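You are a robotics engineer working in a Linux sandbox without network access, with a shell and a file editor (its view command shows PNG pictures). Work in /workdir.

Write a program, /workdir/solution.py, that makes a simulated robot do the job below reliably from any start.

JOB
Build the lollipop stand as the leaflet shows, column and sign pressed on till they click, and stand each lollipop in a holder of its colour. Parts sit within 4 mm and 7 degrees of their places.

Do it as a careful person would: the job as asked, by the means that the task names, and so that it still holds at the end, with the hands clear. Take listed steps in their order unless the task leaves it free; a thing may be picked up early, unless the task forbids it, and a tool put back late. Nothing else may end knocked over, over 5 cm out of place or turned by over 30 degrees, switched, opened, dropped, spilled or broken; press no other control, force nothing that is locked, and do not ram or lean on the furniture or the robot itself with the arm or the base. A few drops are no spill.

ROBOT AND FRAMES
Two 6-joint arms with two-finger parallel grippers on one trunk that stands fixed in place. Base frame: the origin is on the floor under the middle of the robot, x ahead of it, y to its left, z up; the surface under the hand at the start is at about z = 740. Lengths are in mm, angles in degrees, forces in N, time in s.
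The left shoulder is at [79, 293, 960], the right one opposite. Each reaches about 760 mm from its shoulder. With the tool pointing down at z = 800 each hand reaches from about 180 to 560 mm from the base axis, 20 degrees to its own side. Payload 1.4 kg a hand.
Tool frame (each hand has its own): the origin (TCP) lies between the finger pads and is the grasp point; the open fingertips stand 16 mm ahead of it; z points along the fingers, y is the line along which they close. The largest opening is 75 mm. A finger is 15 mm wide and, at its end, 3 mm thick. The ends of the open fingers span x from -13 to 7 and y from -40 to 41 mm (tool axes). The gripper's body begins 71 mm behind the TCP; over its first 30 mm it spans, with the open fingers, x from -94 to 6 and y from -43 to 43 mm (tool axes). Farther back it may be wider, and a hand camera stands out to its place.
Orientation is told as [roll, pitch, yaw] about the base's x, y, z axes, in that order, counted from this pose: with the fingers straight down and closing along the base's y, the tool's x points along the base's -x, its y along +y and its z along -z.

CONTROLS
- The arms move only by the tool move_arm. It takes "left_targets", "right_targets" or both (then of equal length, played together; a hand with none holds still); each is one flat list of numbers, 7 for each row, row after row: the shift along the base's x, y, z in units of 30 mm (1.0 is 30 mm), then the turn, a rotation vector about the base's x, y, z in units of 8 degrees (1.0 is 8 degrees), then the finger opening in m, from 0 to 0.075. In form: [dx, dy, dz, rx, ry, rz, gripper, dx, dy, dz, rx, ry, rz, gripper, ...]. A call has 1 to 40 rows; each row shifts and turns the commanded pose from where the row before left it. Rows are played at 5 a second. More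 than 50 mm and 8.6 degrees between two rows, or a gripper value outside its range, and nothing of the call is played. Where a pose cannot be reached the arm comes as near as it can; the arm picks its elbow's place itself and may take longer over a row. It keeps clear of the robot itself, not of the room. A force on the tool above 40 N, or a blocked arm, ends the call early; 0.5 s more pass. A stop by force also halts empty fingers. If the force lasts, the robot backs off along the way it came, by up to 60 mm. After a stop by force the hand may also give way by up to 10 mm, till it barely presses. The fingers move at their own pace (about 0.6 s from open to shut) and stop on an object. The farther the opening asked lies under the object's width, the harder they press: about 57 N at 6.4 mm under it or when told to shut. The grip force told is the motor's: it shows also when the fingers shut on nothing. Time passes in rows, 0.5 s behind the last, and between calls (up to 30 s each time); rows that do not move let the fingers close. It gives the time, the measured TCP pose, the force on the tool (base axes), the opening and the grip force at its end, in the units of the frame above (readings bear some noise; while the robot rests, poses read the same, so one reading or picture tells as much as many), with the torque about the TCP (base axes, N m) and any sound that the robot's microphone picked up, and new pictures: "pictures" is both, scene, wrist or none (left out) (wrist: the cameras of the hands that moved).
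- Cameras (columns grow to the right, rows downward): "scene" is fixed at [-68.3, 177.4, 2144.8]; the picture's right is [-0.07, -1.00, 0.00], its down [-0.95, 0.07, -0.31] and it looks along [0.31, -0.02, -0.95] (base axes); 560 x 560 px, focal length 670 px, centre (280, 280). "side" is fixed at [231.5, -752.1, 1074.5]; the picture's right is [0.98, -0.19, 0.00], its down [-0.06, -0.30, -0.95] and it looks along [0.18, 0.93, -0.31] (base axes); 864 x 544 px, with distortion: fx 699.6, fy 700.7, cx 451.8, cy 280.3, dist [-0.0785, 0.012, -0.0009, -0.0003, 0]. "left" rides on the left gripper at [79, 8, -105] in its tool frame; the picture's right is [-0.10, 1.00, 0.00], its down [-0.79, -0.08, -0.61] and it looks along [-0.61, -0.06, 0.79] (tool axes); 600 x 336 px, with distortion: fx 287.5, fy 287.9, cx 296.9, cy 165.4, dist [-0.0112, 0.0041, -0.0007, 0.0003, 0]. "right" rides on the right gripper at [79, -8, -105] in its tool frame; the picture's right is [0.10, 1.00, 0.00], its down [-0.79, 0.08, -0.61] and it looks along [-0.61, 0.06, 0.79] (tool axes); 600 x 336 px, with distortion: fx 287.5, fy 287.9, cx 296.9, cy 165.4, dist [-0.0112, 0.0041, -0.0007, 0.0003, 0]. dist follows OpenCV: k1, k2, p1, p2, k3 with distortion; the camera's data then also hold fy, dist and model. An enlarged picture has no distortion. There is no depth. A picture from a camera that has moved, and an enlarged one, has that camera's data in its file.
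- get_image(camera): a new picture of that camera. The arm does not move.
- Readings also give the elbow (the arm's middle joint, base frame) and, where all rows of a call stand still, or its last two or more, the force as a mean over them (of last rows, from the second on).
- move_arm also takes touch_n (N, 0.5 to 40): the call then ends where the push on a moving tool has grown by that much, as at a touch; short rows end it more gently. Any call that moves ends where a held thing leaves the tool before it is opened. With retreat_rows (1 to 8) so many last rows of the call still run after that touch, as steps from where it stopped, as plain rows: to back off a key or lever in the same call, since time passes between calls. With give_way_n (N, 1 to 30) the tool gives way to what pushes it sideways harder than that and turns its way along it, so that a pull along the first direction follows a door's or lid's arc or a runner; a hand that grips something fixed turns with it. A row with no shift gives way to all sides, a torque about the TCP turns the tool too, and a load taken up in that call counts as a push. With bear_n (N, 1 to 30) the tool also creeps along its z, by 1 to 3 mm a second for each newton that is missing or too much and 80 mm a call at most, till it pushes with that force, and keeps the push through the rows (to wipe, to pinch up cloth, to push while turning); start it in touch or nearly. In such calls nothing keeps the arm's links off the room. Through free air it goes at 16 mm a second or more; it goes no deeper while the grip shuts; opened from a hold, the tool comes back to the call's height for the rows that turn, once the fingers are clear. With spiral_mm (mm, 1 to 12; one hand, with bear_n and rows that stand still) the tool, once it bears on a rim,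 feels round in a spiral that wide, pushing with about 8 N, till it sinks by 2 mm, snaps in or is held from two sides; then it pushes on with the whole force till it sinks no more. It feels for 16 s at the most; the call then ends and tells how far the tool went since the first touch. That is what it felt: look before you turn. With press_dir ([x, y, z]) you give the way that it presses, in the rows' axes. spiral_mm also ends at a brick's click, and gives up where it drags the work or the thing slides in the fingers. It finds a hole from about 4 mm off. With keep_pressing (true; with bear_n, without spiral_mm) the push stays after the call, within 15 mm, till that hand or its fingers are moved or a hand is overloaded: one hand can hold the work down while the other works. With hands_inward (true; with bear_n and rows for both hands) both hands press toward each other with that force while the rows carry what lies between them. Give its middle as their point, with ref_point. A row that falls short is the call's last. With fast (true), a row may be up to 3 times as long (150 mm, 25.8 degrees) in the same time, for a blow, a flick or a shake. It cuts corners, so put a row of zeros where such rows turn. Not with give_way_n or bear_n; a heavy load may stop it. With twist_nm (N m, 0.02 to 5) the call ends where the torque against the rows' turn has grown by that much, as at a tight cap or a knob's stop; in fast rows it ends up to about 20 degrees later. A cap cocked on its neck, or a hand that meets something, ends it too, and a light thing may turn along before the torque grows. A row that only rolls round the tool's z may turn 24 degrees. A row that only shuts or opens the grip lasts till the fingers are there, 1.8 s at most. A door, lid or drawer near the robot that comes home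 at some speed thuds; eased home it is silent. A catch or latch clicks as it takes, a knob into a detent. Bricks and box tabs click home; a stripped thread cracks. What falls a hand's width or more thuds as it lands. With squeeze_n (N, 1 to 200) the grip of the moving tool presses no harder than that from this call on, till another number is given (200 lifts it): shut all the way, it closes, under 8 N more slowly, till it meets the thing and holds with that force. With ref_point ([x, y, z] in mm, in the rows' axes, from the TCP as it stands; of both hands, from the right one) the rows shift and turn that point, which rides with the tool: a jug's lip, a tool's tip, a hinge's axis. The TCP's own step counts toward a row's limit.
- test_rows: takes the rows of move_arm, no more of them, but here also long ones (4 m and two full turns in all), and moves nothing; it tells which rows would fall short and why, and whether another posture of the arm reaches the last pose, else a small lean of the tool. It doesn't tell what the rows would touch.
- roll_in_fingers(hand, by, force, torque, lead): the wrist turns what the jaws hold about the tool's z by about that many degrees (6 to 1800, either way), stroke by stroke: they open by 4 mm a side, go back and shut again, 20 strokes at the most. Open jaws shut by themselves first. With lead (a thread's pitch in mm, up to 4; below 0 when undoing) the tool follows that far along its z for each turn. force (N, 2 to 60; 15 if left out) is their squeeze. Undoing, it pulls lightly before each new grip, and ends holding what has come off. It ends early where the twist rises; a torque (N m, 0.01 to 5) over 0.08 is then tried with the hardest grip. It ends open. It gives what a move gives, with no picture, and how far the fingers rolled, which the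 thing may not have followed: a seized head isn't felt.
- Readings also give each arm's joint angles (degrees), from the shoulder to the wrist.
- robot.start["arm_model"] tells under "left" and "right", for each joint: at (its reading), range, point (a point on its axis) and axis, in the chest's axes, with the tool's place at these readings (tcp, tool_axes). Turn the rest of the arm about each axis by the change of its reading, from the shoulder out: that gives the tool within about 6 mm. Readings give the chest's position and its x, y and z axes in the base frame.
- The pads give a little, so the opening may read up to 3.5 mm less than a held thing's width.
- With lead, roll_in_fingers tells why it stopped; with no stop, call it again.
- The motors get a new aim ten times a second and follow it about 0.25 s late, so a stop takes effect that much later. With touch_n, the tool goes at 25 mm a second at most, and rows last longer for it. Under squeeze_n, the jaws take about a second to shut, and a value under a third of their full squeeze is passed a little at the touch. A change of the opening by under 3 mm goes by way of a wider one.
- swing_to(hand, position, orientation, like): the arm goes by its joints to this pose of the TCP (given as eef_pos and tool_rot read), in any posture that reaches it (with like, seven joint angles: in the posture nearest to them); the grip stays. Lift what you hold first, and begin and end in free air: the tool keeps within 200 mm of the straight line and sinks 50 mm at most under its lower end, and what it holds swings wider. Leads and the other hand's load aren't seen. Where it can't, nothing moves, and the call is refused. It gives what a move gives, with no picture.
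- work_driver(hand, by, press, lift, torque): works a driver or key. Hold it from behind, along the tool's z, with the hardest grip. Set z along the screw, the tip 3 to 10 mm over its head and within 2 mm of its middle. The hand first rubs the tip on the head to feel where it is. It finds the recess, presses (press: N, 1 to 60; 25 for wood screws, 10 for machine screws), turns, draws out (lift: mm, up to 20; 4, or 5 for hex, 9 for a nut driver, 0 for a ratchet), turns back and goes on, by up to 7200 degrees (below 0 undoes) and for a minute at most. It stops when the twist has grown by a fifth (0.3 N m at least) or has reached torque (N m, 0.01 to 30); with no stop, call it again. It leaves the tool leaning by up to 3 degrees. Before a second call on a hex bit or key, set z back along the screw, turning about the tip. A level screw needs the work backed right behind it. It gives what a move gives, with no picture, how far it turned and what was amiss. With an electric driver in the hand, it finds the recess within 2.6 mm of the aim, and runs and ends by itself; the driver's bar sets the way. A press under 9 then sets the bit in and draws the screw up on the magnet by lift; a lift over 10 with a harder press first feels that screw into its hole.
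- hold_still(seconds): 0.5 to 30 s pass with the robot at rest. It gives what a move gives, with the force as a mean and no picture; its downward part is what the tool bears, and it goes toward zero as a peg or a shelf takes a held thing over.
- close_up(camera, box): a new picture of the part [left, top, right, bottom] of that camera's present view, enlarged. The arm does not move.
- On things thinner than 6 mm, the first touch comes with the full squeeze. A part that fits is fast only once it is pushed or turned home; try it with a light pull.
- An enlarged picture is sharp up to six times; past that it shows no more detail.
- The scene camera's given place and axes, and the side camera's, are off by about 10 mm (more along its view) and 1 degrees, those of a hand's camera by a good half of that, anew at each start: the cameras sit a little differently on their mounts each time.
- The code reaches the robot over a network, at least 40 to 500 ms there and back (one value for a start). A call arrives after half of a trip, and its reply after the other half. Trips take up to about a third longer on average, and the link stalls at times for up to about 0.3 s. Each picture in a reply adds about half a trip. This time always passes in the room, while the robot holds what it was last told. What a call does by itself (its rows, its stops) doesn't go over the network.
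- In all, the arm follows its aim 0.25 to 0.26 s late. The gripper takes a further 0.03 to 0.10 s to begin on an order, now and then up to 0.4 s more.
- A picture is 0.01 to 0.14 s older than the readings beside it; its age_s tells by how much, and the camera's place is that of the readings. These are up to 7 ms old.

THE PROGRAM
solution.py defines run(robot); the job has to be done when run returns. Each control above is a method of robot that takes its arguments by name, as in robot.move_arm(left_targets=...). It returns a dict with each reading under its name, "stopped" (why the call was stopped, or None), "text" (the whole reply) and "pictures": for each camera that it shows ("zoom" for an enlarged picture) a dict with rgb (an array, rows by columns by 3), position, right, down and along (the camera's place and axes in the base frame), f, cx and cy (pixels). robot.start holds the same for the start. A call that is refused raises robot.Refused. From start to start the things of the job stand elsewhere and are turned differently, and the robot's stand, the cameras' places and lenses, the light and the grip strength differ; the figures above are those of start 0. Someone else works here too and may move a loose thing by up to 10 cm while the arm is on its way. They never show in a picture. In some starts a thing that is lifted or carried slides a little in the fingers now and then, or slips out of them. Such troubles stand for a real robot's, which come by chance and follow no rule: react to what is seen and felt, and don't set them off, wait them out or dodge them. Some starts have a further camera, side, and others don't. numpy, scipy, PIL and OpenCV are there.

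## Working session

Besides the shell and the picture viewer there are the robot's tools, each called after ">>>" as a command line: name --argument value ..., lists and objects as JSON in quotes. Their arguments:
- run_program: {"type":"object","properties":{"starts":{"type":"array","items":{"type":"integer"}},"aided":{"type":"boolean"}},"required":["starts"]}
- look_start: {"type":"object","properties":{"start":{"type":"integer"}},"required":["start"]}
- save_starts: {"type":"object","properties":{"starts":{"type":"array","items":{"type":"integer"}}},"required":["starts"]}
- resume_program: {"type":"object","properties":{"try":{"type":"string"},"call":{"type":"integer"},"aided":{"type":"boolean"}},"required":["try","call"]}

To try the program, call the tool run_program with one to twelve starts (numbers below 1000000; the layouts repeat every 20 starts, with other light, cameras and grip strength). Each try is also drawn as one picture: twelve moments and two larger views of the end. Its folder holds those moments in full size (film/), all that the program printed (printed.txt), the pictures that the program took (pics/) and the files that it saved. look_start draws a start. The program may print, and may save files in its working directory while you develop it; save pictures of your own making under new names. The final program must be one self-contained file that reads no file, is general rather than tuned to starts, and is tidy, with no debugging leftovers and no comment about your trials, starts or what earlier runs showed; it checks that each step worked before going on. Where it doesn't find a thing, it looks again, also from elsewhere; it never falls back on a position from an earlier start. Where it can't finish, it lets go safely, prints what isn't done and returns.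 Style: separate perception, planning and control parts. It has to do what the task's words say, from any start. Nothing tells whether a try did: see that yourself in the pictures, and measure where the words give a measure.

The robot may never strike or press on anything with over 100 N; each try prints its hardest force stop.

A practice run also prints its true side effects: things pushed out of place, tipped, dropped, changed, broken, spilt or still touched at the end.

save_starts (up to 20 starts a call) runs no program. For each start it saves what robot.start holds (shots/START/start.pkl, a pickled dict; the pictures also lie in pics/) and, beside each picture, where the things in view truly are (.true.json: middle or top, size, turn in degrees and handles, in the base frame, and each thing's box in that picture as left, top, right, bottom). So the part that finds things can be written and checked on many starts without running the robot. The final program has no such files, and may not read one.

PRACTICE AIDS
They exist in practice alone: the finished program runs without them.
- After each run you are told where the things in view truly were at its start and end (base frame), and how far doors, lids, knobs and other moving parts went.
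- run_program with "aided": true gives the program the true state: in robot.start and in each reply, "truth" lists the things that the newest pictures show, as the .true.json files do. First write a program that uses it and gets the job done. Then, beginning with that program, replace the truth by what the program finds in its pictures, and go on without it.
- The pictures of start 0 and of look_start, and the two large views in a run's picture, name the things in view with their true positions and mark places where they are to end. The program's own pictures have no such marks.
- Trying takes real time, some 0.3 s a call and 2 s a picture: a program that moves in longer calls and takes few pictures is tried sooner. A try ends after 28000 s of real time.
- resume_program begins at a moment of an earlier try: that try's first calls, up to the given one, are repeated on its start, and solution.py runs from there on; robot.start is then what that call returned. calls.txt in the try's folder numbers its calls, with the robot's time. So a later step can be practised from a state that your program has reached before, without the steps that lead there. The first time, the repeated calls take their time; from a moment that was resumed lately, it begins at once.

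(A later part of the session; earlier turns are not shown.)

```bash
cd /workdir; cat dev/parts/10_geometry.py
```

```text
"""Build the lollipop stand in the order of the leaflet.

The file has five parts: geometry and models, perception, planning, control, and the job.
Lengths are in mm and angles in degrees. A pose is a 4 x 4 matrix in the base frame, and
poses and joint angles are true ones (as calibrated by the hand cameras) unless called "read".
"""
import itertools
from collections import Counter, namedtuple
from contextlib import suppress

import cv2
import numpy as np
from scipy.ndimage import gaussian_filter1d, maximum_filter
from scipy.optimize import least_squares, linear_sum_assignment
from scipy.sparse.csgraph import dijkstra
from scipy.spatial import ConvexHull
from scipy.spatial.distance import cdist
from scipy.spatial.transform import Rotation

SIDES = ("left", "right")


class Setback(Exception):
    """A step did not go as planned; the job looks again and repeats it."""


# ======================================================================================
# Geometry and models
# ======================================================================================

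def rotation(vector):
    return Rotation.from_rotvec(vector, degrees=True).as_matrix()


def rotation_vector(matrix):
    return Rotation.from_matrix(matrix).as_rotvec(degrees=True)


def pose(matrix=None, position=(0, 0, 0)):
    result = np.eye(4)
    if matrix is not None:
        result[:3, :3] = matrix
    result[:3, 3] = position
    return result


def shift(*position):
    return pose(None, position)


def turn(axis, angle):
    """Pose (or array of poses) turned about the axis "x", "y" or "z"."""
    i, j = {"x": (1, 2), "y": (2, 0), "z": (0, 1)}[axis]
    angle = np.radians(angle)
    result = np.tile(np.eye(4), np.shape(angle) + (1, 1))
    result[..., i, i] = result[..., j, j] = np.cos(angle)
    result[..., j, i] = np.sin(angle)
    result[..., i, j] = -np.sin(angle)
    return result


def inverse(poses):
    return np.linalg.inv(poses)


def apply(poses, points):
    """Points (3 or n x 3) taken through one pose, or n x 3 points through many poses."""
    moved = np.asarray(points, float) @ np.swapaxes(poses[..., :3, :3], -1, -2)
    return moved + (poses[:3, 3] if poses.ndim == 2 else poses[..., None, :3, 3])


def nudged(start, change):
    """A pose shifted by change[:3] and turned by change[3:], both in its own axes."""
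    return start @ pose(rotation(change[3:6]), change[:3])


def difference(start, end):
    """The change that nudges start into end."""
    between = inverse(start) @ end
    return np.r_[between[:3, 3], rotation_vector(between[:3, :3])]


def unit(vectors):
    return vectors / np.linalg.norm(vectors, axis=-1, keepdims=True)


def bearing(vector):
    return np.degrees(np.arctan2(vector[1], vector[0]))


def angle_between(a, b):
    return np.degrees(np.arccos(np.clip(unit(np.asarray(a)) @ unit(np.asarray(b)), -1, 1)))


def wrapped(angle, period=360):
    return (angle + period / 2) % period - period / 2


def swung(start, axis):
    """The pose turned the shortest way, about its origin, till its z lies along axis."""
    normal = np.cross(start[:3, 2], axis)
    size = np.linalg.norm(normal)
    swing = normal / size * angle_between(start[:3, 2], axis) if size > 1e-9 else np.zeros(3)
    return pose(rotation(swing) @ start[:3, :3], start[:3, 3])


def nearest_turn(square, like):
    """The pose of a square thing, turned by quarter turns about its z to come nearest to another."""
    turns = square @ turn("z", np.arange(0, 360, 90))
    return turns[(turns[:, :3, 0] @ like[:3, 0]).argmax()]


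def lifted(place, height):
    return shift(0, 0, height) @ place


UP = np.array([0.0, 0.0, 1.0])
TOOL_DOWN = pose(np.diag([-1.0, 1.0, -1.0]))


def tool_pose(position, azimuth=0.0, tilt=0.0):
    """The tool pointing down, then tilted to point toward the azimuth."""
    return shift(*position) @ turn("z", azimuth) @ turn("y", -tilt) @ TOOL_DOWN


# ---- The arms ------------------------------------------------------------------------

class Kinematics:
    """One arm. Its joints are yaw, three pitches, wrist yaw and roll; at zero it points ahead."""

    AXES = "zyyyzx"
    LINKS = ((0, 0, 0), (20, 0, 0), (0, 0, 264), (245, 0, 60), (74, 0, 0), (0, 0, 0))
    TOOL = pose([[0, 0, 1], [0, 1, 0], [-1, 0, 0]], (166.3, 0, -44))
    MASSES = ((1, (0, 0, 132), 1.5), (2, (122, 0, 40), 1.0), (3, (50, 0, 10), 0.5),
              (4, (10, 0, 0), 0.4), (5, (80, 0, 0), 0.7))
    HIGH = np.array([148, 118, 85, 88, 88, 118.0])
    LOW = -np.array([148, 88, 88, 88, 88, 118.0])

    def __init__(self, side):
        self.outward = 1 if side == "left" else -1
        self.root = np.array([60, 300 * self.outward, 960.0])

    def frames(self, joints):
        """Frames of the six joints and of the tool, for one posture or many."""
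        joints = np.asarray(joints, float)
        frames, frame = [], shift(*self.root)
        for k, (axis, link) in enumerate(zip(self.AXES, self.LINKS)):
            frame = frame @ shift(*link) @ turn(axis, joints[..., k])
            frames.append(frame)
        return frames + [frame @ self.TOOL]

    def forward(self, joints):
        return self.frames(joints)[-1]

    def solve(self, poses):
        """Joint angles for tool poses, and by how many degrees they keep within the arm's range."""
        flange = poses @ inverse(self.TOOL)
        wrist = flange[..., :3, 3] - self.root
        yaw = np.degrees(np.arctan2(wrist[..., 1], wrist[..., 0]))
        axes = turn("z", -yaw) @ flange
        pitch = np.arctan2(-axes[..., 2, 0], axes[..., 0, 0])
        wrist_yaw = np.degrees(np.arcsin(np.clip(axes[..., 1, 0], -1, 1)))
        roll = np.degrees(np.arctan2(-axes[..., 1, 2], axes[..., 1, 1]))
        out = np.hypot(wrist[..., 0], wrist[..., 1]) - 20 - 74 * np.cos(pitch)
        up = wrist[..., 2] + 74 * np.sin(pitch)
        upper, fore, reach = 264, np.hypot(245, 60), np.hypot(out, up)
        cosine = (upper ** 2 + reach ** 2 - fore ** 2) / (2 * upper * reach)
        lift = np.arctan2(up, out) + np.arccos(np.clip(cosine, -1, 1))
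        slope = np.arctan2(up - upper * np.sin(lift), out - upper * np.cos(lift))
        shoulder = 90 - np.degrees(lift)
        forearm = np.degrees(np.arctan2(60, 245) - slope)
        joints = np.stack([yaw, shoulder, forearm - shoulder, np.degrees(pitch) - forearm,
                           wrist_yaw, roll], axis=-1)
        room = np.minimum(joints - self.LOW, self.HIGH - joints).min(axis=-1)
        return joints, np.minimum(room, (upper + fore - 3 - reach) / 2)

    def joint_lines(self, joints):
        """Direction of each joint's axis, and a point on it."""
        frames = self.frames(joints)
        directions = [frame[:3, "xyz".index(axis)] for frame, axis in zip(frames, self.AXES)]
        return np.array(directions), np.array([frame[:3, 3] for frame in frames[:6]])

    def gravity_torques(self, joints, masses=MASSES):
        """Torques (N m) about the joints from masses, each given as (link, centre, kg)."""
        frames = self.frames(joints)
        torques = np.zeros(np.shape(joints))
        for link, centre, mass in masses:
            place = (frames[link] @ np.r_[centre, 1.0])[..., :3]
            for k in range(1, link + 1):
                moment = np.cross(place - frames[k][..., :3, 3], [0, 0, -0.00981 * mass])
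                torques[..., k] += (moment * frames[k][..., :3, "xyz".index(self.AXES[k])]).sum(-1)
        return torques


ARMS = {side: Kinematics(side) for side in SIDES}


# ---- Shapes --------------------------------------------------------------------------

class Solid:
    """A convex piece of a thing: its corners, bounding planes and colour.

    shown(points, eye), if given, tells which outline points are crisp in a picture.
    """

    def __init__(self, points, colour=None, coarse=None, shown=None):
        self.points = np.asarray(points, float)
        self.colour = colour
        self.shown = shown
        hull = ConvexHull(self.points if coarse is None else coarse)
        self.planes = np.unique(hull.equations.round(3), axis=0)
        self.low, self.high = self.points.min(0), self.points.max(0)
        self.centre = (self.low + self.high) / 2
        self.radius = np.linalg.norm(self.points - self.centre, axis=1).max()
        self.top = rings([(self.high[0] - self.centre[0], self.high[2])], 4, self.centre)

    def distance(self, points):
        """A lower bound on how far points lie outside; negative inside."""
        off_box = np.linalg.norm(points - np.clip(points, self.low, self.high), axis=1)
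        off_planes = (points @ self.planes[:, :3].T + self.planes[:, 3]).max(axis=1)
        return np.where(off_box > 0, np.maximum(off_box, off_planes), off_planes)

    def hides(self, points, eye):
        """Whether the solid lies between each point and the eye."""
        rays = eye - points
        lengths = np.linalg.norm(rays, axis=1)
        heights = points @ self.planes[:, :3].T + self.planes[:, 3]
        rates = (rays / lengths[:, None]) @ self.planes[:, :3].T
        crossings = -heights / np.where(np.abs(rates) < 1e-9, 1e-9, rates)
        enter = np.where(rates < -1e-9, crossings, 1.0).max(axis=1)
        leave = np.where(rates >= -1e-9, crossings, np.inf).min(axis=1)
        return np.maximum(enter, 1.0) < np.minimum(leave, lengths)


def rings(profile, corners, centre=(0, 0), phase=0):
    angles = np.radians(phase + np.arange(corners) * 360 / corners)
    return np.array([[centre[0] + r * np.cos(a), centre[1] + r * np.sin(a), z]
                     for r, z in profile for a in angles])


def round_solid(profile, colour, centre=(0, 0), corners=48, shown=None):
    """A solid of revolution from (radius, height) pairs."""
    stride = max(1, len(profile) // 7)
    coarse = rings(profile[:-1:stride] + profile[-1:], 16, centre)
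    return Solid(rings(profile, corners, centre), colour, coarse, shown)


def square_solid(profile, colour):
    """A square solid from (half width, height) pairs."""
    return Solid(rings([(half * np.sqrt(2), z) for half, z in profile], 4, phase=45), colour)


def box_solid(xs, ys, zs):
    return Solid(list(itertools.product(xs, ys, zs)))


def disc_profile(radius, bottom, top, fillet):
    angles = np.radians([0, 30, 60, 90])
    return [(radius, bottom)] + [(radius - fillet * (1 - np.cos(a)), top - fillet * (1 - np.sin(a)))
                                 for a in angles]


def post_solid(bottom):
    top = bottom + POST_HEIGHT
    return square_solid([(11, bottom), (11, top - 3.3), (8.8, top)], "white")


def far_rim(points, eye):
    return (points[:, :2] * (eye[:2] - points[:, :2])).sum(axis=1) < 0


def tier_solids(radius, holders):
    solids = [round_solid(disc_profile(radius, 0, TIER_DISC, 2.2), "white", corners=96, shown=far_rim),
              square_solid([(17, TIER_DISC), (17, TIER_HEIGHT)], "white")]
    return solids + [round_solid([(7.55, TIER_DISC), (7.55, TIER_HEIGHT)], colour, centre, 32)
                     for colour, centre in holders]


def lollipop_solids(colour):
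    """The origin is the middle of the ball, and the stick points along -z."""
    latitudes = np.radians(np.arange(-87, 88, 6))
    ball = [(WRAPPER_RADIUS * np.cos(a), WRAPPER_RADIUS * np.sin(a)) for a in latitudes]
    stick = [(STICK_RADIUS - 0.7, -STICK_REACH), (STICK_RADIUS, 0.7 - STICK_REACH), (STICK_RADIUS, -12)]
    return [round_solid(ball, colour, shown=lambda points, eye: points[:, 2] > -3),
            round_solid(stick, "white", corners=16, shown=lambda points, eye: points[:, 2] < -27),
            round_solid([(4, -22), (9, -9)], None, corners=16)]


def sign_solids():
    """A block, a stem, and a printed head with a yellow stripe at each end."""
    block, head = square_solid([(17, 0), (17, 25)], "red"), 23.25
    return [block,
            round_solid([(8.9, 25), (8.9, 83)], "red", corners=32,
                        shown=lambda points, eye: ~block.hides(points, 2 * points - eye)),
            round_solid([(head, 83), (head, 86.9)], "yellow"),
            round_solid([(head, 86.9), (head, 118.3)], "red",
                        shown=lambda points, eye: (points[:, 2] < 87.5) | (points[:, 2] > 117.7)),
            round_solid([(head, 118.3), (head, 122.1)], "yellow"),
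            round_solid(disc_profile(head, 122.1, 124, 1.9), "red")]


def ring_of_holders(radius, colours):
    return [(colour, (radius * np.cos(np.pi * k / 4), radius * np.sin(np.pi * k / 4)))
            for k, colour in enumerate(colours * 4) if colour]


TABLE_HEIGHT = 740.0
BASE_HEIGHT, POST_HEIGHT, COLUMN_BODY = 16.0, 42.0, 90.0
TIER_DISC, TIER_HEIGHT, HOLDER_DEPTH = 6.0, 24.0, 18.0
BALL_RADIUS, OUTLINE_RADIUS, WRAPPER_RADIUS, BAND_HALF_WIDTH = 12.5, 13.1, 13.65, 2.2
STICK_RADIUS, STICK_REACH = 1.9, 80.5
LOLLIPOPS = ("red", "green", "purple")
STEPS = ("large tier", "column", "red", "green", "small tier", "purple", "sign")
PARTS = ("large tier", "column", "small tier", "sign")
HOLDERS = {"large tier": ring_of_holders(73, ["red", "green"]),
           "small tier": ring_of_holders(40, [None, "purple"])}
SEATS = {"large tier": ("base", BASE_HEIGHT),
         "column": ("base", BASE_HEIGHT + TIER_HEIGHT),
         "small tier": ("column", COLUMN_BODY),
         "sign": ("column", COLUMN_BODY + TIER_HEIGHT)}
SOLIDS = {
    "base": [round_solid([(78, 0), (78, 10), (77.1, 11.4), (75, 12), (20, BASE_HEIGHT)], "dark", corners=96,
                         shown=lambda points, eye: points[:, 2] > 1),
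             post_solid(BASE_HEIGHT)],
    "large tier": tier_solids(85, HOLDERS["large tier"]),
    "small tier": tier_solids(52, HOLDERS["small tier"]),
    "column": [square_solid([(17, 0), (17, COLUMN_BODY)], "yellow"), post_solid(COLUMN_BODY)],
    "sign": sign_solids(),
    **{colour: lollipop_solids(colour) for colour in LOLLIPOPS},
}


class Thing:
    """A thing of some kind (a key of SOLIDS) at a pose that may be off by doubt.

    pixel is where the scene camera showed it, as long as only that camera has seen it;
    sightings counts the hand cameras' views that agree on it as a landmark of the calibration.
    """

    def __init__(self, kind, place, solids=None, doubt=0.0):
        self.kind = kind
        self.pose = place
        self.solids = solids or SOLIDS[kind]
        self.doubt = doubt
        self.pixel = None
        self.sightings = 0

    @property
    def position(self):
        return self.pose[:3, 3]

    @property
    def middle(self):
        return apply(self.pose, (0, 0, 62 if self.kind in ("column", "sign") else 0 if self.kind in LOLLIPOPS else 12))

    def hides(self, points, eye, skip=None):
        back = inverse(self.pose)
        points, eye = apply(back, points), apply(back, eye)
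        hidden = np.zeros(len(points), bool)
        rays = unit(eye - points)
        for solid in self.solids:
            near = np.linalg.norm(np.cross(solid.centre - points, rays), axis=1) < solid.radius
            if solid is not skip and near.any():
                hidden[near] |= solid.hides(points[near], eye)
        return hidden

    def distance(self, points, radii, within):
        """How far spheres keep off the thing; distances over `within` are not told apart."""
        points = apply(inverse(self.pose), points)
        result = np.full(len(points), float(within))
        extent = max(np.linalg.norm(solid.centre) + solid.radius for solid in self.solids)
        close = np.flatnonzero(np.linalg.norm(points, axis=1) - radii < extent + within)
        for solid in self.solids if len(close) else ():
            near = close[np.linalg.norm(points[close] - solid.centre, axis=1) - radii[close] < solid.radius + within]
            result[near] = np.minimum(result[near], solid.distance(points[near]) - radii[near])
        return result


def finger_thickness(z):
    return np.interp(z, [-52, -14, 16], [22, 8, 3])


def finger_solid(outline):
    """A piece of the finger on the +y side, its pad at y = 0, from (x, z) corners."""
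    return Solid([(x, y, z) for x, z in outline for y in (0, finger_thickness(z))])


FINGER = [finger_solid([(6.5, 16), (-5, 16), (-36, -14), (6.5, -14)]),
          finger_solid([(6.5, -14), (-36, -14), (-48, -26), (-48, -57), (6.5, -57)]),
          finger_solid([(-48, -26), (-92, -46), (-92, -57), (-48, -57)])]
PALM = [box_solid((-94, 7), (-43, 43), (-88, -57))]


def hand_things(tool, opening):
    """The fingers and the palm, as things that can hide others from a camera."""
    mirror = pose(np.diag([1.0, -1.0, 1.0]))
    finger = shift(0, opening / 2, 0)
    return [Thing("finger", tool @ finger, FINGER), Thing("finger", tool @ mirror @ finger, FINGER),
            Thing("palm", tool, PALM)]


def resting_pose(kind, xy, heading, table, lying=False):
    """A thing at rest on the table; a lying one has its top toward the heading."""
    place = shift(xy[0], xy[1], table) @ turn("z", heading)
    if kind in LOLLIPOPS:
        slope = np.degrees(np.arcsin((BALL_RADIUS - STICK_RADIUS) / STICK_REACH))
        return place @ shift(0, 0, BALL_RADIUS) @ turn("y", 90 - slope)
    if lying:
        slope = 4.1 if kind == "sign" else 0.0
        return place @ shift(-62, 0, 17) @ turn("y", 90 - slope)
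    return place


def is_lying(thing):
    return thing.pose[2, 2] < 0.7


def heading_of(thing):
    return bearing(thing.pose[:3, 2] if is_lying(thing) else thing.pose[:3, 0])


# Where a ball is taken in the fingers, and where it sits once its stick has been swung round.
BALL_SEAT, SWUNG_SEAT = np.array([-5.5, 0.0, 6.5]), np.array([-3.3, 0.0, 3.6])


def held_lollipop(ball, angle):
    """The pose, in the tool's axes, of a lollipop whose stick leans from z toward x by that angle."""
    return shift(*ball) @ turn("y", np.add(angle, 180))


def stick_angle(held):
    return np.degrees(np.arctan2(-held[0, 2], -held[2, 2]))
```

```bash
cd /workdir; sed -n 1,420p dev/parts/20_perception.py
```

```text
# ======================================================================================
# Perception
# ======================================================================================

def likeness(rgb, colour):
    """How much white-balanced pixels have one of the strong colours, from about 0 to 1."""
    r, g, b = rgb[..., 0], rgb[..., 1], rgb[..., 2]
    excess = {"red": lambda: r - np.maximum(g, b) - np.abs(g - b),
              "green": lambda: 1.2 * (g - np.maximum(r, b)),
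              "purple": lambda: 1.2 * np.minimum(b - g, 3 * (r - g)),
              "yellow": lambda: 1.5 * (g - b) - 1.5 * np.maximum(r - g - 0.8 * (g - b), 2 * (g - r)).clip(0),
              "printed": lambda: 1.15 * (r - g) + 0.3 * (g - b) - np.maximum(b - r, 0)}[colour]()
    return np.clip(excess / (np.maximum(np.maximum(r, g), b) + 10), 0, 1)


def sample(image, pixels, outside=0):
    """Values of an image at pixel positions (..., 2)."""
    flat = np.asarray(pixels, np.float32).reshape(-1, 2)
    padded = np.resize(flat, (-(-len(flat) // 1024), 1024, 2))
    values = cv2.remap(image, padded, None, cv2.INTER_LINEAR, borderValue=(outside,) * 4)
    values = values.reshape(-1, *image.shape[2:])[:len(flat)]
    return values.reshape(*np.shape(pixels)[:-1], *image.shape[2:])


def camera_pose(picture):
    left, _, right = np.linalg.svd(np.c_[picture["right"], picture["down"], picture["along"]])
    return pose(left @ right, picture["position"])


class Lens:
    """The projection of a camera, from points in its own axes to pixels."""

    def __init__(self, picture):
        self.focal = np.array([picture["f"], picture.get("fy", picture["f"])])
        self.centre = np.array([picture["cx"], picture["cy"]]) - 0.5
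        self.radial = np.array(picture.get("dist", (0, 0))[:2], float)
        self.size = np.array(picture["rgb"].shape[1::-1])

    def _stretch(self, flat):
        square = np.minimum((flat ** 2).sum(axis=-1, keepdims=True), 2.0)
        return 1 + square * (self.radial[0] + square * self.radial[1])

    def pixels(self, points):
        flat = points[..., :2] / np.maximum(points[..., 2:], 1.0)
        return flat * self._stretch(flat) * self.focal + self.centre

    def ray(self, pixel):
        flat = bent = (np.asarray(pixel) - self.centre) / self.focal
        for _ in range(3):
            flat = bent / self._stretch(flat)
        return unit(np.r_[flat, 1.0])

    def shows(self, pixels, border=3):
        return ((pixels > border) & (pixels < self.size - 1 - border)).all(axis=-1)


class View:
    """A white-balanced picture with the place of its camera."""

    def __init__(self, picture, place):
        self.lens = Lens(picture)
        self.pose = place
        image = picture["rgb"].astype(np.float32)
        pixels = image[::4, ::4].reshape(-1, 3)
        grey = pixels[(pixels.min(1) > 0.72 * pixels.max(1)) & (pixels.min(1) > 50) & (pixels.max(1) < 245)]
        tint = np.median(grey / grey.mean(1, keepdims=True), axis=0) if len(grey) > 200 else np.ones(3)
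        self.image = image / tint.astype(np.float32)
        self.grey = self.image.mean(axis=2)
        self._masks = {}

    @property
    def eye(self):
        return self.pose[:3, 3]

    def pixels(self, points):
        return self.lens.pixels(apply(inverse(self.pose), points))

    def on_plane(self, pixel, height):
        ray = self.pose[:3, :3] @ self.lens.ray(pixel)
        return self.eye + ray * (height - self.eye[2]) / min(ray[2], -1e-3)

    def scale(self, point):
        """Pixels to the millimetre at a point."""
        return self.lens.focal[0] / max(apply(inverse(self.pose), point)[2], 1.0)

    def mask(self, colour):
        if colour not in self._masks:
            self._masks[colour] = np.clip((likeness(self.image, colour) - 0.2) / 0.2, 0, 1)
        return self._masks[colour]


# ---- Fitting a model to the edges in a picture ---------------------------------------

def outline(thing, solid, view, spacing):
    """Points on a solid's outline (in the thing's axes) and their outward normals in the picture."""
    pixels = view.pixels(apply(thing.pose, solid.points))
    first = cv2.convexHull(pixels.astype(np.float32), returnPoints=False)[:, 0]
    second = np.roll(first, -1)
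    sides = pixels[second] - pixels[first]
    lengths = np.linalg.norm(sides, axis=1) + 1e-9
    ends = np.r_[0, np.cumsum(lengths)]
    spacing = max(spacing, ends[-1] / 400)
    marks = np.arange(spacing / 2, ends[-1], spacing)
    k = np.searchsorted(ends, marks) - 1
    depths = np.maximum(apply(inverse(view.pose) @ thing.pose, solid.points)[:, 2], 1.0)
    share = (marks - ends[k]) / lengths[k]
    share = share / depths[second[k]] / (share / depths[second[k]] + (1 - share) / depths[first[k]])
    points = solid.points[first[k]] * (1 - share[:, None]) + solid.points[second[k]] * share[:, None]
    return points, np.c_[sides[k, 1], -sides[k, 0]] / lengths[k, None]


def visible_outline(thing, solid, view, others, spacing=4):
    points, normals = outline(thing, solid, view, spacing)
    placed = apply(thing.pose, points)
    keep = view.lens.shows(view.pixels(placed))
    if solid.shown:
        keep &= solid.shown(points, apply(inverse(thing.pose), view.eye))
    for other in [thing, *others]:
        if keep.any():
            keep[keep] = ~other.hides(placed[keep], view.eye, skip=solid if other is thing else None)
    return points[keep], normals[keep]


def nearest_edges(view, pixels, normals, colour, reach):
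    """Along each normal, the offset of the likeliest edge of a solid of that colour (or NaN)."""
    offsets = np.arange(-np.ceil(reach) - 5, np.ceil(reach) + 5.1, 0.5)
    across = np.c_[-normals[:, 1], normals[:, 0]]
    lines = pixels[:, None] + offsets[None, :, None] * normals[:, None]
    lines = np.clip([lines + side * across[:, None] for side in (-1, 0, 1)], 0, view.lens.size - 1)
    profiles = sample(view.image, lines).mean(axis=0)
    slopes = 2 * np.linalg.norm(gaussian_filter1d(profiles, 1.5, axis=1, order=1), axis=2)
    smooth = gaussian_filter1d(profiles, 1.0, axis=1)
    inside, outside = np.roll(smooth, 4, axis=1), np.roll(smooth, -4, axis=1)
    contrast = slopes / (smooth.max(axis=2) + 25)
    if colour in ("white", "dark"):
        neutral = inside.min(axis=2) + 12 > 0.72 * inside.max(axis=2)
        brighter = inside.mean(axis=2) > outside.mean(axis=2)
        merit = np.sqrt(contrast) * neutral * (np.where(brighter, 1, 0.7) if colour == "white" else ~brighter)
    else:
        step = likeness(inside, colour) - likeness(outside, colour)
        merit = np.sqrt(contrast) * np.where(step > 0.12, np.sqrt(np.abs(step)), 0)
    peaks = (slopes >= np.roll(slopes, 1, axis=1)) & (slopes > np.roll(slopes, -1, axis=1)) & (contrast > 0.022)
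    merit = merit * peaks * (np.abs(offsets) <= reach) * np.exp(-0.7 * (offsets / reach) ** 2)
    best, rows = np.clip(merit.argmax(axis=1), 1, len(offsets) - 2), np.arange(len(pixels))
    before, peak, after = (slopes[rows, best + k] for k in (-1, 0, 1))
    fraction = 0.5 * (before - after) / np.minimum(before - 2 * peak + after, -1e-6)
    return np.where(merit[rows, best] > 0, offsets[best] + 0.5 * fraction, np.nan)


def trace(thing, view, others, reach):
    """Outline points of a thing (base frame), with their normals and the edge found for each."""
    traced = [np.zeros((0, 7))]
    for solid in (solid for solid in thing.solids if solid.colour):
        points, normals = visible_outline(thing, solid, view, others)
        if len(points):
            points = apply(thing.pose, points)
            pixels = view.pixels(points)
            offsets = nearest_edges(view, pixels, normals, solid.colour, reach)
            traced.append(np.c_[points, normals, pixels + offsets[:, None] * normals])
    traced = np.vstack(traced)
    return traced[:, :3], traced[:, 3:5], traced[:, 5:]


class Fit:
    """A fitted pose, its covariance in its own axes, and the share of the outline that was seen."""

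    def __init__(self, place, covariance=None, support=0.0, count=0):
        self.pose = place
        self.covariance = covariance
        self.support = support
        self.count = count
        self.merit = support * count ** 0.25


def fit_pose(thing, view, spread, reach=4.0, others=()):
    """Move a thing till its outline lies on the picture's edges.

    spread: how far it may shift along and turn about the base's axes.
    reach: how many mm off the outline may be at first.
    """
    start = current = thing.pose
    axes = np.kron(np.eye(2), start[:3, :3])
    prior = axes.T @ np.diag(1 / np.square(spread, dtype=float)) @ axes
    widest = np.clip(reach * view.scale(thing.middle), 3, 40)
    for window in [*np.geomspace(widest, 2.5, 2 + int(np.log2(widest / 2.5) * 1.3)), 2.5]:
        points, normals, edges = trace(Thing(thing.kind, current, thing.solids), view, others, window)
        found = ~np.isnan(edges[:, 0])
        if found.sum() < 12:
            return Fit(start)
        local, normals, edges = apply(inverse(current), points[found]), normals[found], edges[found]

        def misfit(place):
            return ((view.pixels(apply(place, local)) - edges) * normals).sum(axis=1)

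        for _ in range(3):
            errors = misfit(current)
            slopes = np.array([misfit(nudged(current, step)) - errors for step in np.eye(6) * 0.01]).T * 100
            weights = 0.25 / (1 + (errors / max(window / 4, 0.7)) ** 2)
            information = (slopes.T * weights) @ slopes + prior
            pull = slopes.T @ (weights * errors) + prior @ difference(start, current)
            current = nudged(current, -np.linalg.solve(information, pull))
    close = int((np.abs(misfit(current)) < 1.3).sum())
    return Fit(current, np.linalg.inv(information), close / len(points), close)


def best_fit(candidates, view, spread, reach=4.0, others=()):
    fits = [fit_pose(candidate, view, spread, reach, others) for candidate in candidates]
    return max(fits, key=lambda fit: fit.merit)


def search_fit(candidates, view, spread, reach=4.0, others=(), enough=0.88):
    """The best fit of a thing on the table; till its support is enough, fits are begun anew from all around it."""
    kind, best = candidates[0].kind, best_fit(candidates, view, spread, reach, others)
    for _ in range(3):
        if best.support > enough:
            break
        place = best.pose
        around = [shift(*offset) @ place for offset in rings([(2.5 * reach, 0), (1.2 * reach, 0)], 6)]
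        turned = [pose(rotation(angle * UP) @ place[:3, :3], place[:3, 3]) for angle in (12, -12, 28, -28, 45)]
        other = best_fit([Thing(kind, each) for each in around + turned], view, spread, reach, others)
        if other.merit < 1.03 * best.merit:
            break
        best = other
    return best


def band_fit(view, lollipop, way, reach):
    """A lollipop's pose, shifted along a way till its white band lies on the picture's, and how plainly that shows.

    Seen from an end, only the band's near edge counts.
    """
    ring, eye = rings([(1, 0)], 72), unit(apply(inverse(lollipop.pose), view.eye))
    ring = ring[ring @ eye > 0.68 * (ring @ eye).max()]
    edges = np.array([-1, 1] if abs(eye[2]) < 0.8 else [np.sign(eye[2])])
    heights = np.outer(edges, BAND_HALF_WIDTH + np.array([0.8, -0.8])).ravel()
    points = ring * np.sqrt(WRAPPER_RADIUS ** 2 - heights ** 2)[:, None, None] + heights[:, None, None] * UP
    shifts = np.arange(-reach, reach, 0.1)
    pixels = view.pixels(apply(lollipop.pose, points) + shifts[:, None, None, None] * way)
    values = sample(view.image, pixels)
    colours = likeness(values, lollipop.kind) - 0.4 * np.log(values.min(axis=-1) + 20)
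    steps = np.clip(colours[:, ::2] - colours[:, 1::2], -0.2, 0.5).mean(axis=2)
    scores = gaussian_filter1d(steps.mean(axis=1) + steps.min(axis=1), 3) / 2
    return shift(*shifts[scores.argmax()] * way) @ lollipop.pose, scores.max()


def stick_fit(view, tool, held, spread):
    """A held lollipop's pose with its stick turned onto the picture's, and how plainly the stick ends.

    Tries sticks within spread degrees of the one held for edges along their sides and at their end,
    and for having no colour.
    """
    light = cv2.GaussianBlur(np.log(view.image + 25), (0, 0), max(0.6, 0.2 * view.scale(tool[:3, 3])))
    tint = np.clip(np.ptp(light, axis=2) - 0.2, 0, 0.25)
    start = np.array([stick_angle(held), np.degrees(np.arcsin(-held[1, 2]))])
    centre, steps, counts = start, np.array([1.0, 0.5]), (int(spread), int(1.6 * spread))
    for _ in range(2):
        grid = centre + steps * np.stack(np.meshgrid(*[np.arange(-n, n + 1) for n in counts]), -1).reshape(-1, 2)
        poses = tool @ held_lollipop(held[:3, 3], grid[:, 0]) @ turn("x", grid[:, 1])
        way = -poses[:, None, :3, 2]
        tips = poses[:, None, :3, 3] + STICK_REACH * way
        sideways = unit(np.cross(way, tips - view.eye))
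        rim = unit(np.cross(sideways, way))

        def step(first, second):
            values = sample(light, np.clip(view.pixels(np.array([first, second])), 0, view.lens.size - 1))
            return np.sqrt(np.linalg.norm(values[0] - values[1], axis=-1).clip(0, 0.6))

        def flanks(distances):
            axis = tips + np.array(distances)[:, None] * way
            sides = np.array([step(axis + k * (STICK_RADIUS - 0.6) * sideways,
                                   axis + k * (STICK_RADIUS + 0.6) * sideways) for k in (1, -1)])
            return (sides.mean(axis=0) + sides.min(axis=0)).mean(axis=1) / 2

        def tinge(distances):
            return sample(tint, view.pixels(tips - distances[:, None] * way)).mean(axis=1)

        slant = np.radians([-50, -25, 0, 25, 50])[:, None]
        outward = np.cos(slant) * rim * np.sign((rim * (view.eye - tips)).sum(-1))[..., None] + np.sin(slant) * sideways
        end = tips + (STICK_RADIUS - 0.3) * outward - 0.4 * way
        ending = step(end - 1.3 * way, end + 1.3 * way).mean(axis=1)
        ending += flanks([-1.5, -3, -4.5, -6]) - flanks([4, 5.5, 7, 8.5])
        ending -= 6 * tinge(np.arange(1.5, 12, 1.5))
        ending *= view.lens.shows(view.pixels(tips[:, 0] + 4 * way[:, 0]), 1)
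        stretches = np.array([flanks(np.arange(-20, -6, 3) - back) for back in (0, 15, 30)])
        scores = 2 * (stretches.mean(axis=0) + stretches.min(axis=0)) - 12 * tinge(np.arange(12, 44, 2)) + ending
        scores -= 0.05 * np.abs(grid[:, 0] - start[0]).clip(0, 5)
        best = scores.argmax()
        centre, steps, counts = grid[best], steps / 4, (5, 4)
    trace_log("stick", scores[best] - ending[best])
    return poses[best], ending[best]


def size_fit(view, place, usual):
    """A lollipop's pose, shifted along the line of sight to its band till the ball has its size in the picture.

    As wrappers differ, the ball is drawn part of the way toward its usual place.
    """
    centre, axis = place[:3, 3], place[:3, 2]
    sight = unit(centre - view.eye)
    across = unit(np.cross(sight, axis))
    ray = unit(centre + WRAPPER_RADIUS * np.cross(across, axis) - view.eye)
    angles = np.radians(np.r_[-64:-15:3, 16:65:3])[:, None]
    arc = np.cos(angles) * np.cross(across, sight) + np.sin(angles) * across
    expected = (usual - centre) @ ray
    depths = expected + np.arange(-12, 12.1, 0.5)
    asides = np.arange(-3, 3.1, 0.2)
    centres = centre + depths[:, None, None, None] * ray + asides[:, None, None] * across
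    light = np.log(view.image + 25)
    inside, outside = (sample(light, view.pixels(centres + (OUTLINE_RADIUS + k) * arc)) for k in (-0.45, 0.45))
    steps = np.sqrt(np.linalg.norm(inside - outside, axis=-1).clip(0, 0.8)).mean(axis=-1)
    scores = gaussian_filter1d(steps, 2, axis=0) - ((depths[:, None] - expected) / 45) ** 2 - (asides / 20) ** 2
    k, j = np.unravel_index(scores.argmax(), scores.shape)
    trace_log("size", depths[k] - expected)
    return shift(*(0.35 * expected + 0.65 * depths[k]) * ray + asides[j] * across) @ place


def held_lollipop_fit(view, tool, load, spread):
    """The pose of a lollipop in the fingers, from its band, its size and its stick, and whether they show."""
    place = tool @ load.pose
    way = unit(np.cross(tool[:3, 1], place[:3, 3] - view.eye))
    for reach, angles in ((14, spread), (4, 8), (2, 3)):
        place, band = band_fit(view, Thing(load.kind, place), way, reach)
        place = size_fit(view, place, apply(tool, SWUNG_SEAT))
        place, ending = stick_fit(view, tool, inverse(tool) @ place, angles)
    held = inverse(tool) @ place
    trace_log("!ball", held[:3, 3], "stick", stick_angle(held), held[1, 2] * 57.3, band, ending)
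    return place, band > 0.08 and ending > 0.25


def stick_in_holder(view, mouth, colour):
    """Whether a stick covers the far side of a holder's rim, and leaves its near side in full colour."""
    toward = unit((view.eye - mouth) * (1, 1, 0))
    across = np.cross(UP, toward)

    def least_colour(radius, angles, depths):
        ring = radius * (np.outer(np.cos(np.radians(angles)), toward) + np.outer(np.sin(np.radians(angles)), across))
        values = np.mean([likeness(sample(view.image, view.pixels(mouth + ring - depth * UP)), colour)
                          for depth in depths], axis=0)
        values = gaussian_filter1d(values, 1.0)
        return values.min() / max(values.max(), 0.2)

    near, far = least_colour(7.5, np.arange(-48, 49, 4), (1, 2.5, 4)), least_colour(6, np.arange(112, 249, 5), (0,))
    trace_log("!mouth", near, far)
    return near > 0.45 and far < 0.35


def ball_cover(view, lollipop):
    """How much of a standing lollipop's ball, upright or leaning a little, shows its colour in a picture."""
    centres = apply(lollipop.pose, rings([(0, 0), (3.5, 0), (7, 0)], 8))
    disc = rings([(radius, 0) for radius in (3, 6, 8.5, 10.5)], 12) @ swung(np.eye(4), view.eye - centres[0])[:3, :3].T
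    return sample(view.mask(lollipop.kind), view.pixels(centres[:, None] + disc)).mean(axis=1).max()


# ---- Finding things on the table -----------------------------------------------------

class Plan:
    """A picture resampled on a level plane, as a map with x along its rows and y along its columns."""

    CELL, BORDER = 2.0, 96.0

    def __init__(self, view, height, region):
        self.view = view
        xs, ys = np.meshgrid(*(np.arange(low - self.BORDER, high + self.BORDER, self.CELL) for low, high in region),
                             indexing="ij")
        self.places = np.stack([xs, ys, np.full(xs.shape, height)], axis=-1)
        self.within = ((self.places[..., :2] >= np.min(region, 1)) & (self.places[..., :2] <= np.max(region, 1))).all(-1)
        self.pixels = view.pixels(self.places)

    def of(self, image):
        cell = self.CELL * self.view.scale(self.view.on_plane(self.view.lens.size / 2, TABLE_HEIGHT))
        return sample(cv2.GaussianBlur(image, (0, 0), max(0.3, 0.4 * cell)), self.pixels)

    def around(self, values, inner, outer):
        """Mean of a map over a ring round each cell."""
        steps = np.arange(-(outer // self.CELL), outer // self.CELL + 1) * self.CELL
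        radii = np.hypot(*np.meshgrid(steps, steps))
        ring = ((radii >= inner) & (radii <= outer)).astype(np.float32)
        return cv2.filter2D(values, -1, ring / ring.sum(), borderType=cv2.BORDER_CONSTANT)

    def at_offset(self, values, offset):
        return np.roll(values, np.round(-np.asarray(offset) / self.CELL).astype(int), axis=(0, 1))

    def peaks(self, score, floor, apart):
        """(cell, xy) of the local maxima over floor, the best first."""
        tops = (score == maximum_filter(score, int(apart / self.CELL) * 2 + 1)) & (score > floor) & self.within
        cells = sorted(map(tuple, np.argwhere(tops)), key=lambda cell: -score[cell])
        return [(cell, self.places[cell][:2]) for cell in cells]


def find_base(view, table, region):
    """A dark disc with a bright post, on a lighter table."""
    plan = Plan(view, table + 12, region)
    light = np.log(plan.of(view.grey) + 10)
    ways = rings([(1, 0)], 24)[:, :2]
    rim = np.mean([np.clip(plan.at_offset(light, 90 * way) - plan.at_offset(light, 68 * way), -0.25, 0.25)
                   for way in ways], axis=0)
    for cell, xy in plan.peaks(rim, 0.12, 60)[:4]:
        top = sample(view.grey, view.pixels(rings([(r, table + 52) for r in (0, 7, 14)], 8, xy)))
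        disc = plan.around(light, 40, 66)[cell]
        even = plan.around(light ** 2, 40, 66)[cell] - disc ** 2 < 0.3 ** 2
        if even and np.log(np.percentile(top, 80) + 10) > disc + 0.35:
            return Thing("base", resting_pose("base", xy, 0, table))
    return None


def find_tier(kind, view, height, region):
    """The ring of coloured holders of a tier whose foot is at that height: [(score, thing)]."""
    plan = Plan(view, height + 15, region)
    spots = {}
    for colour in {colour for colour, _ in HOLDERS[kind]}:
        mask = plan.of(view.mask(colour))
        spots[colour] = np.clip(plan.around(mask, 0, 7) - 1.5 * plan.around(mask, 13, 19), 0, 0.6) / 0.6
    yaws = np.arange(0, 90, 3.0)
    scores = np.array([np.mean([plan.at_offset(spots[colour], apply(turn("z", yaw), (*centre, 0))[:2])
                                for colour, centre in HOLDERS[kind]], axis=0) for yaw in yaws])
    best = scores.max(axis=0)
    return [(best[cell], Thing(kind, resting_pose(kind, xy, yaws[scores[:, cell[0], cell[1]].argmax()], height)))
            for cell, xy in plan.peaks(best, 0.5 if kind == "large tier" else 0.6, 40)]
```

```bash
cd /workdir; sed -n 420,545p dev/parts/20_perception.py; cat dev/parts/25_calibration.py
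```

```text
def silhouette(thing, view, corner, shape, colours):
    """Where a thing shows those colours, in a window of the picture."""
    canvas = np.zeros(shape, np.float32)
    for solid in sorted(thing.solids, key=lambda s: -np.linalg.norm(apply(thing.pose, s.centre) - view.eye)):
        hull = cv2.convexHull(np.round((view.pixels(apply(thing.pose, solid.points)) - corner) * 8).astype(np.int32))
        cv2.fillConvexPoly(canvas, hull, float(solid.colour in colours), shift=3)
    return canvas


def find_tall_part(kind, view, table, region):
    """The column or the sign, standing or lying, from the shape of its patch of colour: [(score, thing)]."""
    colours = ("yellow",) if kind == "column" else ("red", "yellow")
    mask = (view.mask("yellow" if kind == "column" else "printed") > 0.3).astype(np.uint8)
    size = int(8 * view.scale(view.on_plane(view.lens.size / 2, table))) | 1
    mask = cv2.morphologyEx(mask, cv2.MORPH_CLOSE, cv2.getStructuringElement(cv2.MORPH_ELLIPSE, (size, size)))
    count, labels, boxes, centres = cv2.connectedComponentsWithStats(mask)
    found = []
    for label in range(1, count):
        spot = view.on_plane(centres[label], table + 45)
        area = boxes[label, 4] / view.scale(spot) ** 2
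        if not (800 < area < 16000 and all(low < v < high for v, (low, high) in zip(spot, region))):
            continue
        border = int(60 * view.scale(spot))
        corner = np.maximum(boxes[label, :2] - border, 0)
        window = np.s_[corner[1]:boxes[label, 1] + boxes[label, 3] + border,
                       corner[0]:boxes[label, 0] + boxes[label, 2] + border]
        patch = (labels[window] == label).astype(np.float32)
        if kind == "sign" and (view.mask("red")[window] * patch).sum() < 0.4 * patch.sum():
            continue
        options = []
        for lying, heading in [(False, a) for a in range(0, 90, 10)] + [(True, a) for a in range(0, 360, 10)]:
            level = table + (17 if lying else 60)
            xy = view.on_plane(centres[label], level)
            for _ in range(3):
                guess = Thing(kind, resting_pose(kind, xy, heading, table, lying))
                drawn = silhouette(guess, view, corner, patch.shape, colours)
                moments = cv2.moments(drawn)
                middle = corner + np.array([moments["m10"], moments["m01"]]) / max(moments["m00"], 1)
                xy = xy + view.on_plane(centres[label], level) - view.on_plane(middle, level)
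            options.append(((drawn * patch).sum() / np.maximum(drawn, patch).sum() - 0.06 * lying, guess))
        found.append(max(options, key=lambda option: option[0]))
    return [(score, thing) for score, thing in found if score > 0.55]


def stick_heading(view, xy, table):
    """The heading of a lying lollipop with its ball at xy, and how plainly its stick shows."""
    headings = np.arange(0, 360, 1.5)
    poses = shift(xy[0], xy[1], 0) @ turn("z", headings) @ resting_pose("red", (0, 0), 0, table)
    points = apply(poses, [(0, 0, -along) for along in np.arange(27, 78, 2.5)])
    sideways = 4.8 * unit(np.cross(points - view.eye, poses[:, None, :3, 2]))
    light = cv2.GaussianBlur(view.image.min(axis=2), (0, 0), max(0.4, 0.6 * view.scale(poses[0, :3, 3])))
    middle, *flanks = (sample(light, view.pixels(points + k * sideways)) for k in (0, 1, -1))
    steps, shown = np.clip((middle - flanks) / (middle + 10), -0.07, 0.2), view.lens.shows(view.pixels(points))
    ridges = shown * (steps.mean(axis=0) + steps.min(axis=0)) / 2
    scores = gaussian_filter1d(ridges.sum(axis=1) / np.maximum(shown.sum(axis=1), 12), 1.0, mode="wrap")
    return headings[scores.argmax()], scores.max()


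def find_lollipops(colour, view, table, region):
    """Lollipops lying at that height, each a ball of colour with a bright stick: [(score, thing)]."""
    plan = Plan(view, table + BALL_RADIUS, region)
    mask = plan.of(view.mask(colour))
    fill, beside = plan.around(mask, 0, 13), plan.around(mask, 20, 26)
    found = []
    for cell, xy in plan.peaks(np.where(beside < 0.3, fill, 0), 0.42, 14):
        heading, plainness = stick_heading(view, xy, table)
        if plainness > 0.02 and all(np.linalg.norm(other.position[:2] - xy) > 20 for _, other in found):
            score = fill[cell] - beside[cell] + 4 * min(plainness, 0.1)
            found.append((score, Thing(colour, resting_pose(colour, xy, heading, table))))
    return found


def find_leaflet(view, base):
    """The leaflet's easel behind the base, as an obstacle: a bright sheet leaning back."""
    width, back, top = 210, 149, 257
    sheet = np.array([(0, -width, 0), (0, width, 0), (back, width, top), (back, -width, top)], float)
    shares = np.linspace(0.08, 0.92, 10)[:, None]
    rim = np.vstack([a + shares * (b - a) for a, b in zip(sheet, np.roll(sheet, -1, axis=0))])
    inward = np.repeat(unit(np.roll(sheet, -2, axis=0) - np.roll(sheet, -1, axis=0)), len(shares), axis=0)
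    paper = cv2.GaussianBlur(np.log(view.image[..., :2].mean(axis=2) + 10), (0, 0), 0.8)
    centre, steps = np.array([base.position[0] + 210, base.position[1], 0]), np.array([9, 9, 3.0])
    for counts in ((13, 26, 13), (4, 4, 4)):
        grid = centre + steps * np.stack(np.meshgrid(*[np.arange(-n, n + 1) for n in counts]), -1).reshape(-1, 3)
        poses = turn("z", grid[:, 2])
        poses[:, :3, 3] = np.c_[grid[:, :2], np.full(len(grid), base.position[2])]
        inside, outside = (sample(paper, view.pixels(apply(poses, rim + k * inward)), np.nan) for k in (6, -6))
        scores = np.nan_to_num(np.clip(inside - outside, -0.1, 0.12)).mean(axis=1)
        centre, steps = grid[scores.argmax()], steps / 4
    easel = Solid([*sheet, (230, -width, 0), (230, width, 0)])
    return Thing("leaflet", poses[scores.argmax()], [easel], doubt=8.0)


def find_things(view, table, region, kinds, known=()):
    """Things of those kinds that rest on the table within region ((x from, to), (y from, to)), the best first.

    What belongs to the known things, or lies behind them, is left out.
    """
    found = []
    for kind in sorted(kinds, key=lambda kind: kind in LOLLIPOPS):
        finder = find_tier if kind in HOLDERS else find_lollipops if kind in LOLLIPOPS else find_tall_part
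        for score, thing in sorted(finder(kind, view, table, region), key=lambda option: -option[0]):
            middle = thing.middle[None]
            taken = [*known, *(other for _, other in found if other.kind in PARTS)]
            if not any(other.distance(middle, np.zeros(1), 20)[0] < 5 or other.hides(middle, view.eye)[0]
                       for other in taken):
                found.append((score, thing))
                if kind in PARTS:
                    break
    trace_log("found", [(t.kind, round(float(s), 2), t.position) for s, t in found])
    return [thing for _, thing in found]


def mosaic(wide, tiles, factor):
    """A picture enlarged by factor, with close-ups laid over their parts of it."""
    size = np.array(wide["rgb"].shape[1::-1]) * factor
    big = {**wide, **{key: wide[key] * factor for key in ("f", "cx", "cy")}}
    big["rgb"] = cv2.resize(wide["rgb"], tuple(size), interpolation=cv2.INTER_CUBIC)
    for tile in tiles:
        scale = big["f"] / tile["f"]
        corner = np.array([big["cx"] - scale * tile["cx"], big["cy"] - scale * tile["cy"]]) + (scale - 1) / 2
        cv2.warpAffine(tile["rgb"], np.c_[np.eye(2) * scale, corner], tuple(size), big["rgb"],
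                       borderMode=cv2.BORDER_TRANSPARENT)
    return big


# ---- Where the hands and their cameras truly are -------------------------------------

class Calibration:
    """A Kalman filter over the errors of both arms and the poses of the landmarks they have seen.

    An arm has joint offsets, joints that yield to gravity, a camera that sits a little off its
    place, and slack, which is new in each picture. The first state is the error of the table's height.
    A landmark rests on the table or on another landmark, with which it then moves.
    """

    OFFSETS, YIELDING, MOUNT, SLACK = (slice(6 * k, 6 * k + 6) for k in range(4))
    ARM_SPREAD = np.r_[2, 2, 2, 2, 2, 3, 0.01, 0.25, 0.25, 0.4, 0.4, 0.01,
                       4, 4, 10, 1, 1, 1, 0.12, 0.08, 0.08, 0.12, 0.12, 0.15]
    FIT_FLOOR = np.diag(np.square([0.15, 0.15, 0.15, 0.1, 0.1, 0.15]))

    def __init__(self, mounts):
        self.mounts = mounts
        self.state, self.covariance = np.zeros(1), np.array([[9.0]])
        self.blocks, self.anchors = {}, {}
        for side in SIDES:
            self._start_block(side, self.ARM_SPREAD)

    def _start_block(self, name, spread):
        if name not in self.blocks:
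            self.blocks[name] = len(self.state) + np.arange(len(spread))
            self.state = np.pad(self.state, (0, len(spread)))
            self.covariance = np.pad(self.covariance, (0, len(spread)))
        self._forget(self.blocks[name], spread)

    def _forget(self, indices, spread):
        self.state[indices] = self.covariance[indices] = self.covariance[:, indices] = 0
        self.covariance[indices, indices] = np.square(spread)

    @property
    def table(self):
        return TABLE_HEIGHT + self.state[0]

    def joint_errors(self, side, joints, state=None):
        errors = (self.state if state is None else state)[self.blocks[side]]
        sag = errors[self.YIELDING] * ARMS[side].gravity_torques(joints)
        return errors[self.OFFSETS] + errors[self.SLACK] + sag

    def read_joints(self, side, joints):
        """What the joints read when they truly stand at these angles."""
        return joints - self.joint_errors(side, joints - self.joint_errors(side, joints))

    def mount(self, side, state=None):
        """The hand camera's pose in the tool's axes."""
        return nudged(self.mounts[side], (self.state if state is None else state)[self.blocks[side]][self.MOUNT])

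    def camera(self, side, read, state=None):
        return ARMS[side].forward(read + self.joint_errors(side, read, state)) @ self.mount(side, state)

    def anchor(self, name, place, spread, support=None):
        """Begin to track a landmark, or begin anew; spread is along and about the base's axes."""
        self.anchors[name] = support, inverse(self.landmark(support)) @ place
        self._start_block(name, spread)

    def loosen(self, name, spread):
        self.covariance[self.blocks[name], self.blocks[name]] += np.square(spread)

    def landmark(self, name, state=None):
        """The pose of a landmark; without a name, how the table lies off its given height."""
        state = self.state if state is None else state
        if name is None:
            return shift(0, 0, state[0])
        (support, offset), change = self.anchors[name], state[self.blocks[name]]
        anchor = self.landmark(support, state) @ offset
        return pose(rotation(change[3:]) @ anchor[:3, :3], anchor[:3, 3] + change[:3])

    def _states_of(self, name):
        return [0] if name is None else [*self.blocks[name], *self._states_of(self.anchors[name][0])]

    def new_picture(self, side):
        self._forget(self.blocks[side][self.SLACK], self.ARM_SPREAD[self.SLACK])

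    def observe(self, side, read, name, seen, covariance):
        """Take in a landmark's pose in a hand camera's axes; False if it is at odds with the rest."""

        def miss(state):
            return difference(seen, inverse(self.camera(side, read, state)) @ self.landmark(name, state))

        state = self.state
        steps = np.eye(len(state)) * 0.01
        for _ in range(3):
            errors, slopes = miss(state), np.zeros((6, len(state)))
            for k in [*self.blocks[side], *self._states_of(name)]:
                slopes[:, k] = (miss(state + steps[k]) - errors) * 100
            innovation = slopes @ (state - self.state) - errors
            certainty = np.linalg.inv(slopes @ self.covariance @ slopes.T + covariance + self.FIT_FLOOR)
            gain = self.covariance @ slopes.T @ certainty
            state = self.state + gain @ innovation
        surprise = innovation @ certainty @ innovation
        trace_log("!observe", side, name, surprise, innovation)
        if surprise > 60:
            return False
        covariance = self.covariance - gain @ slopes @ self.covariance
        self.state, self.covariance = state, (covariance + covariance.T) / 2
        return True
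```

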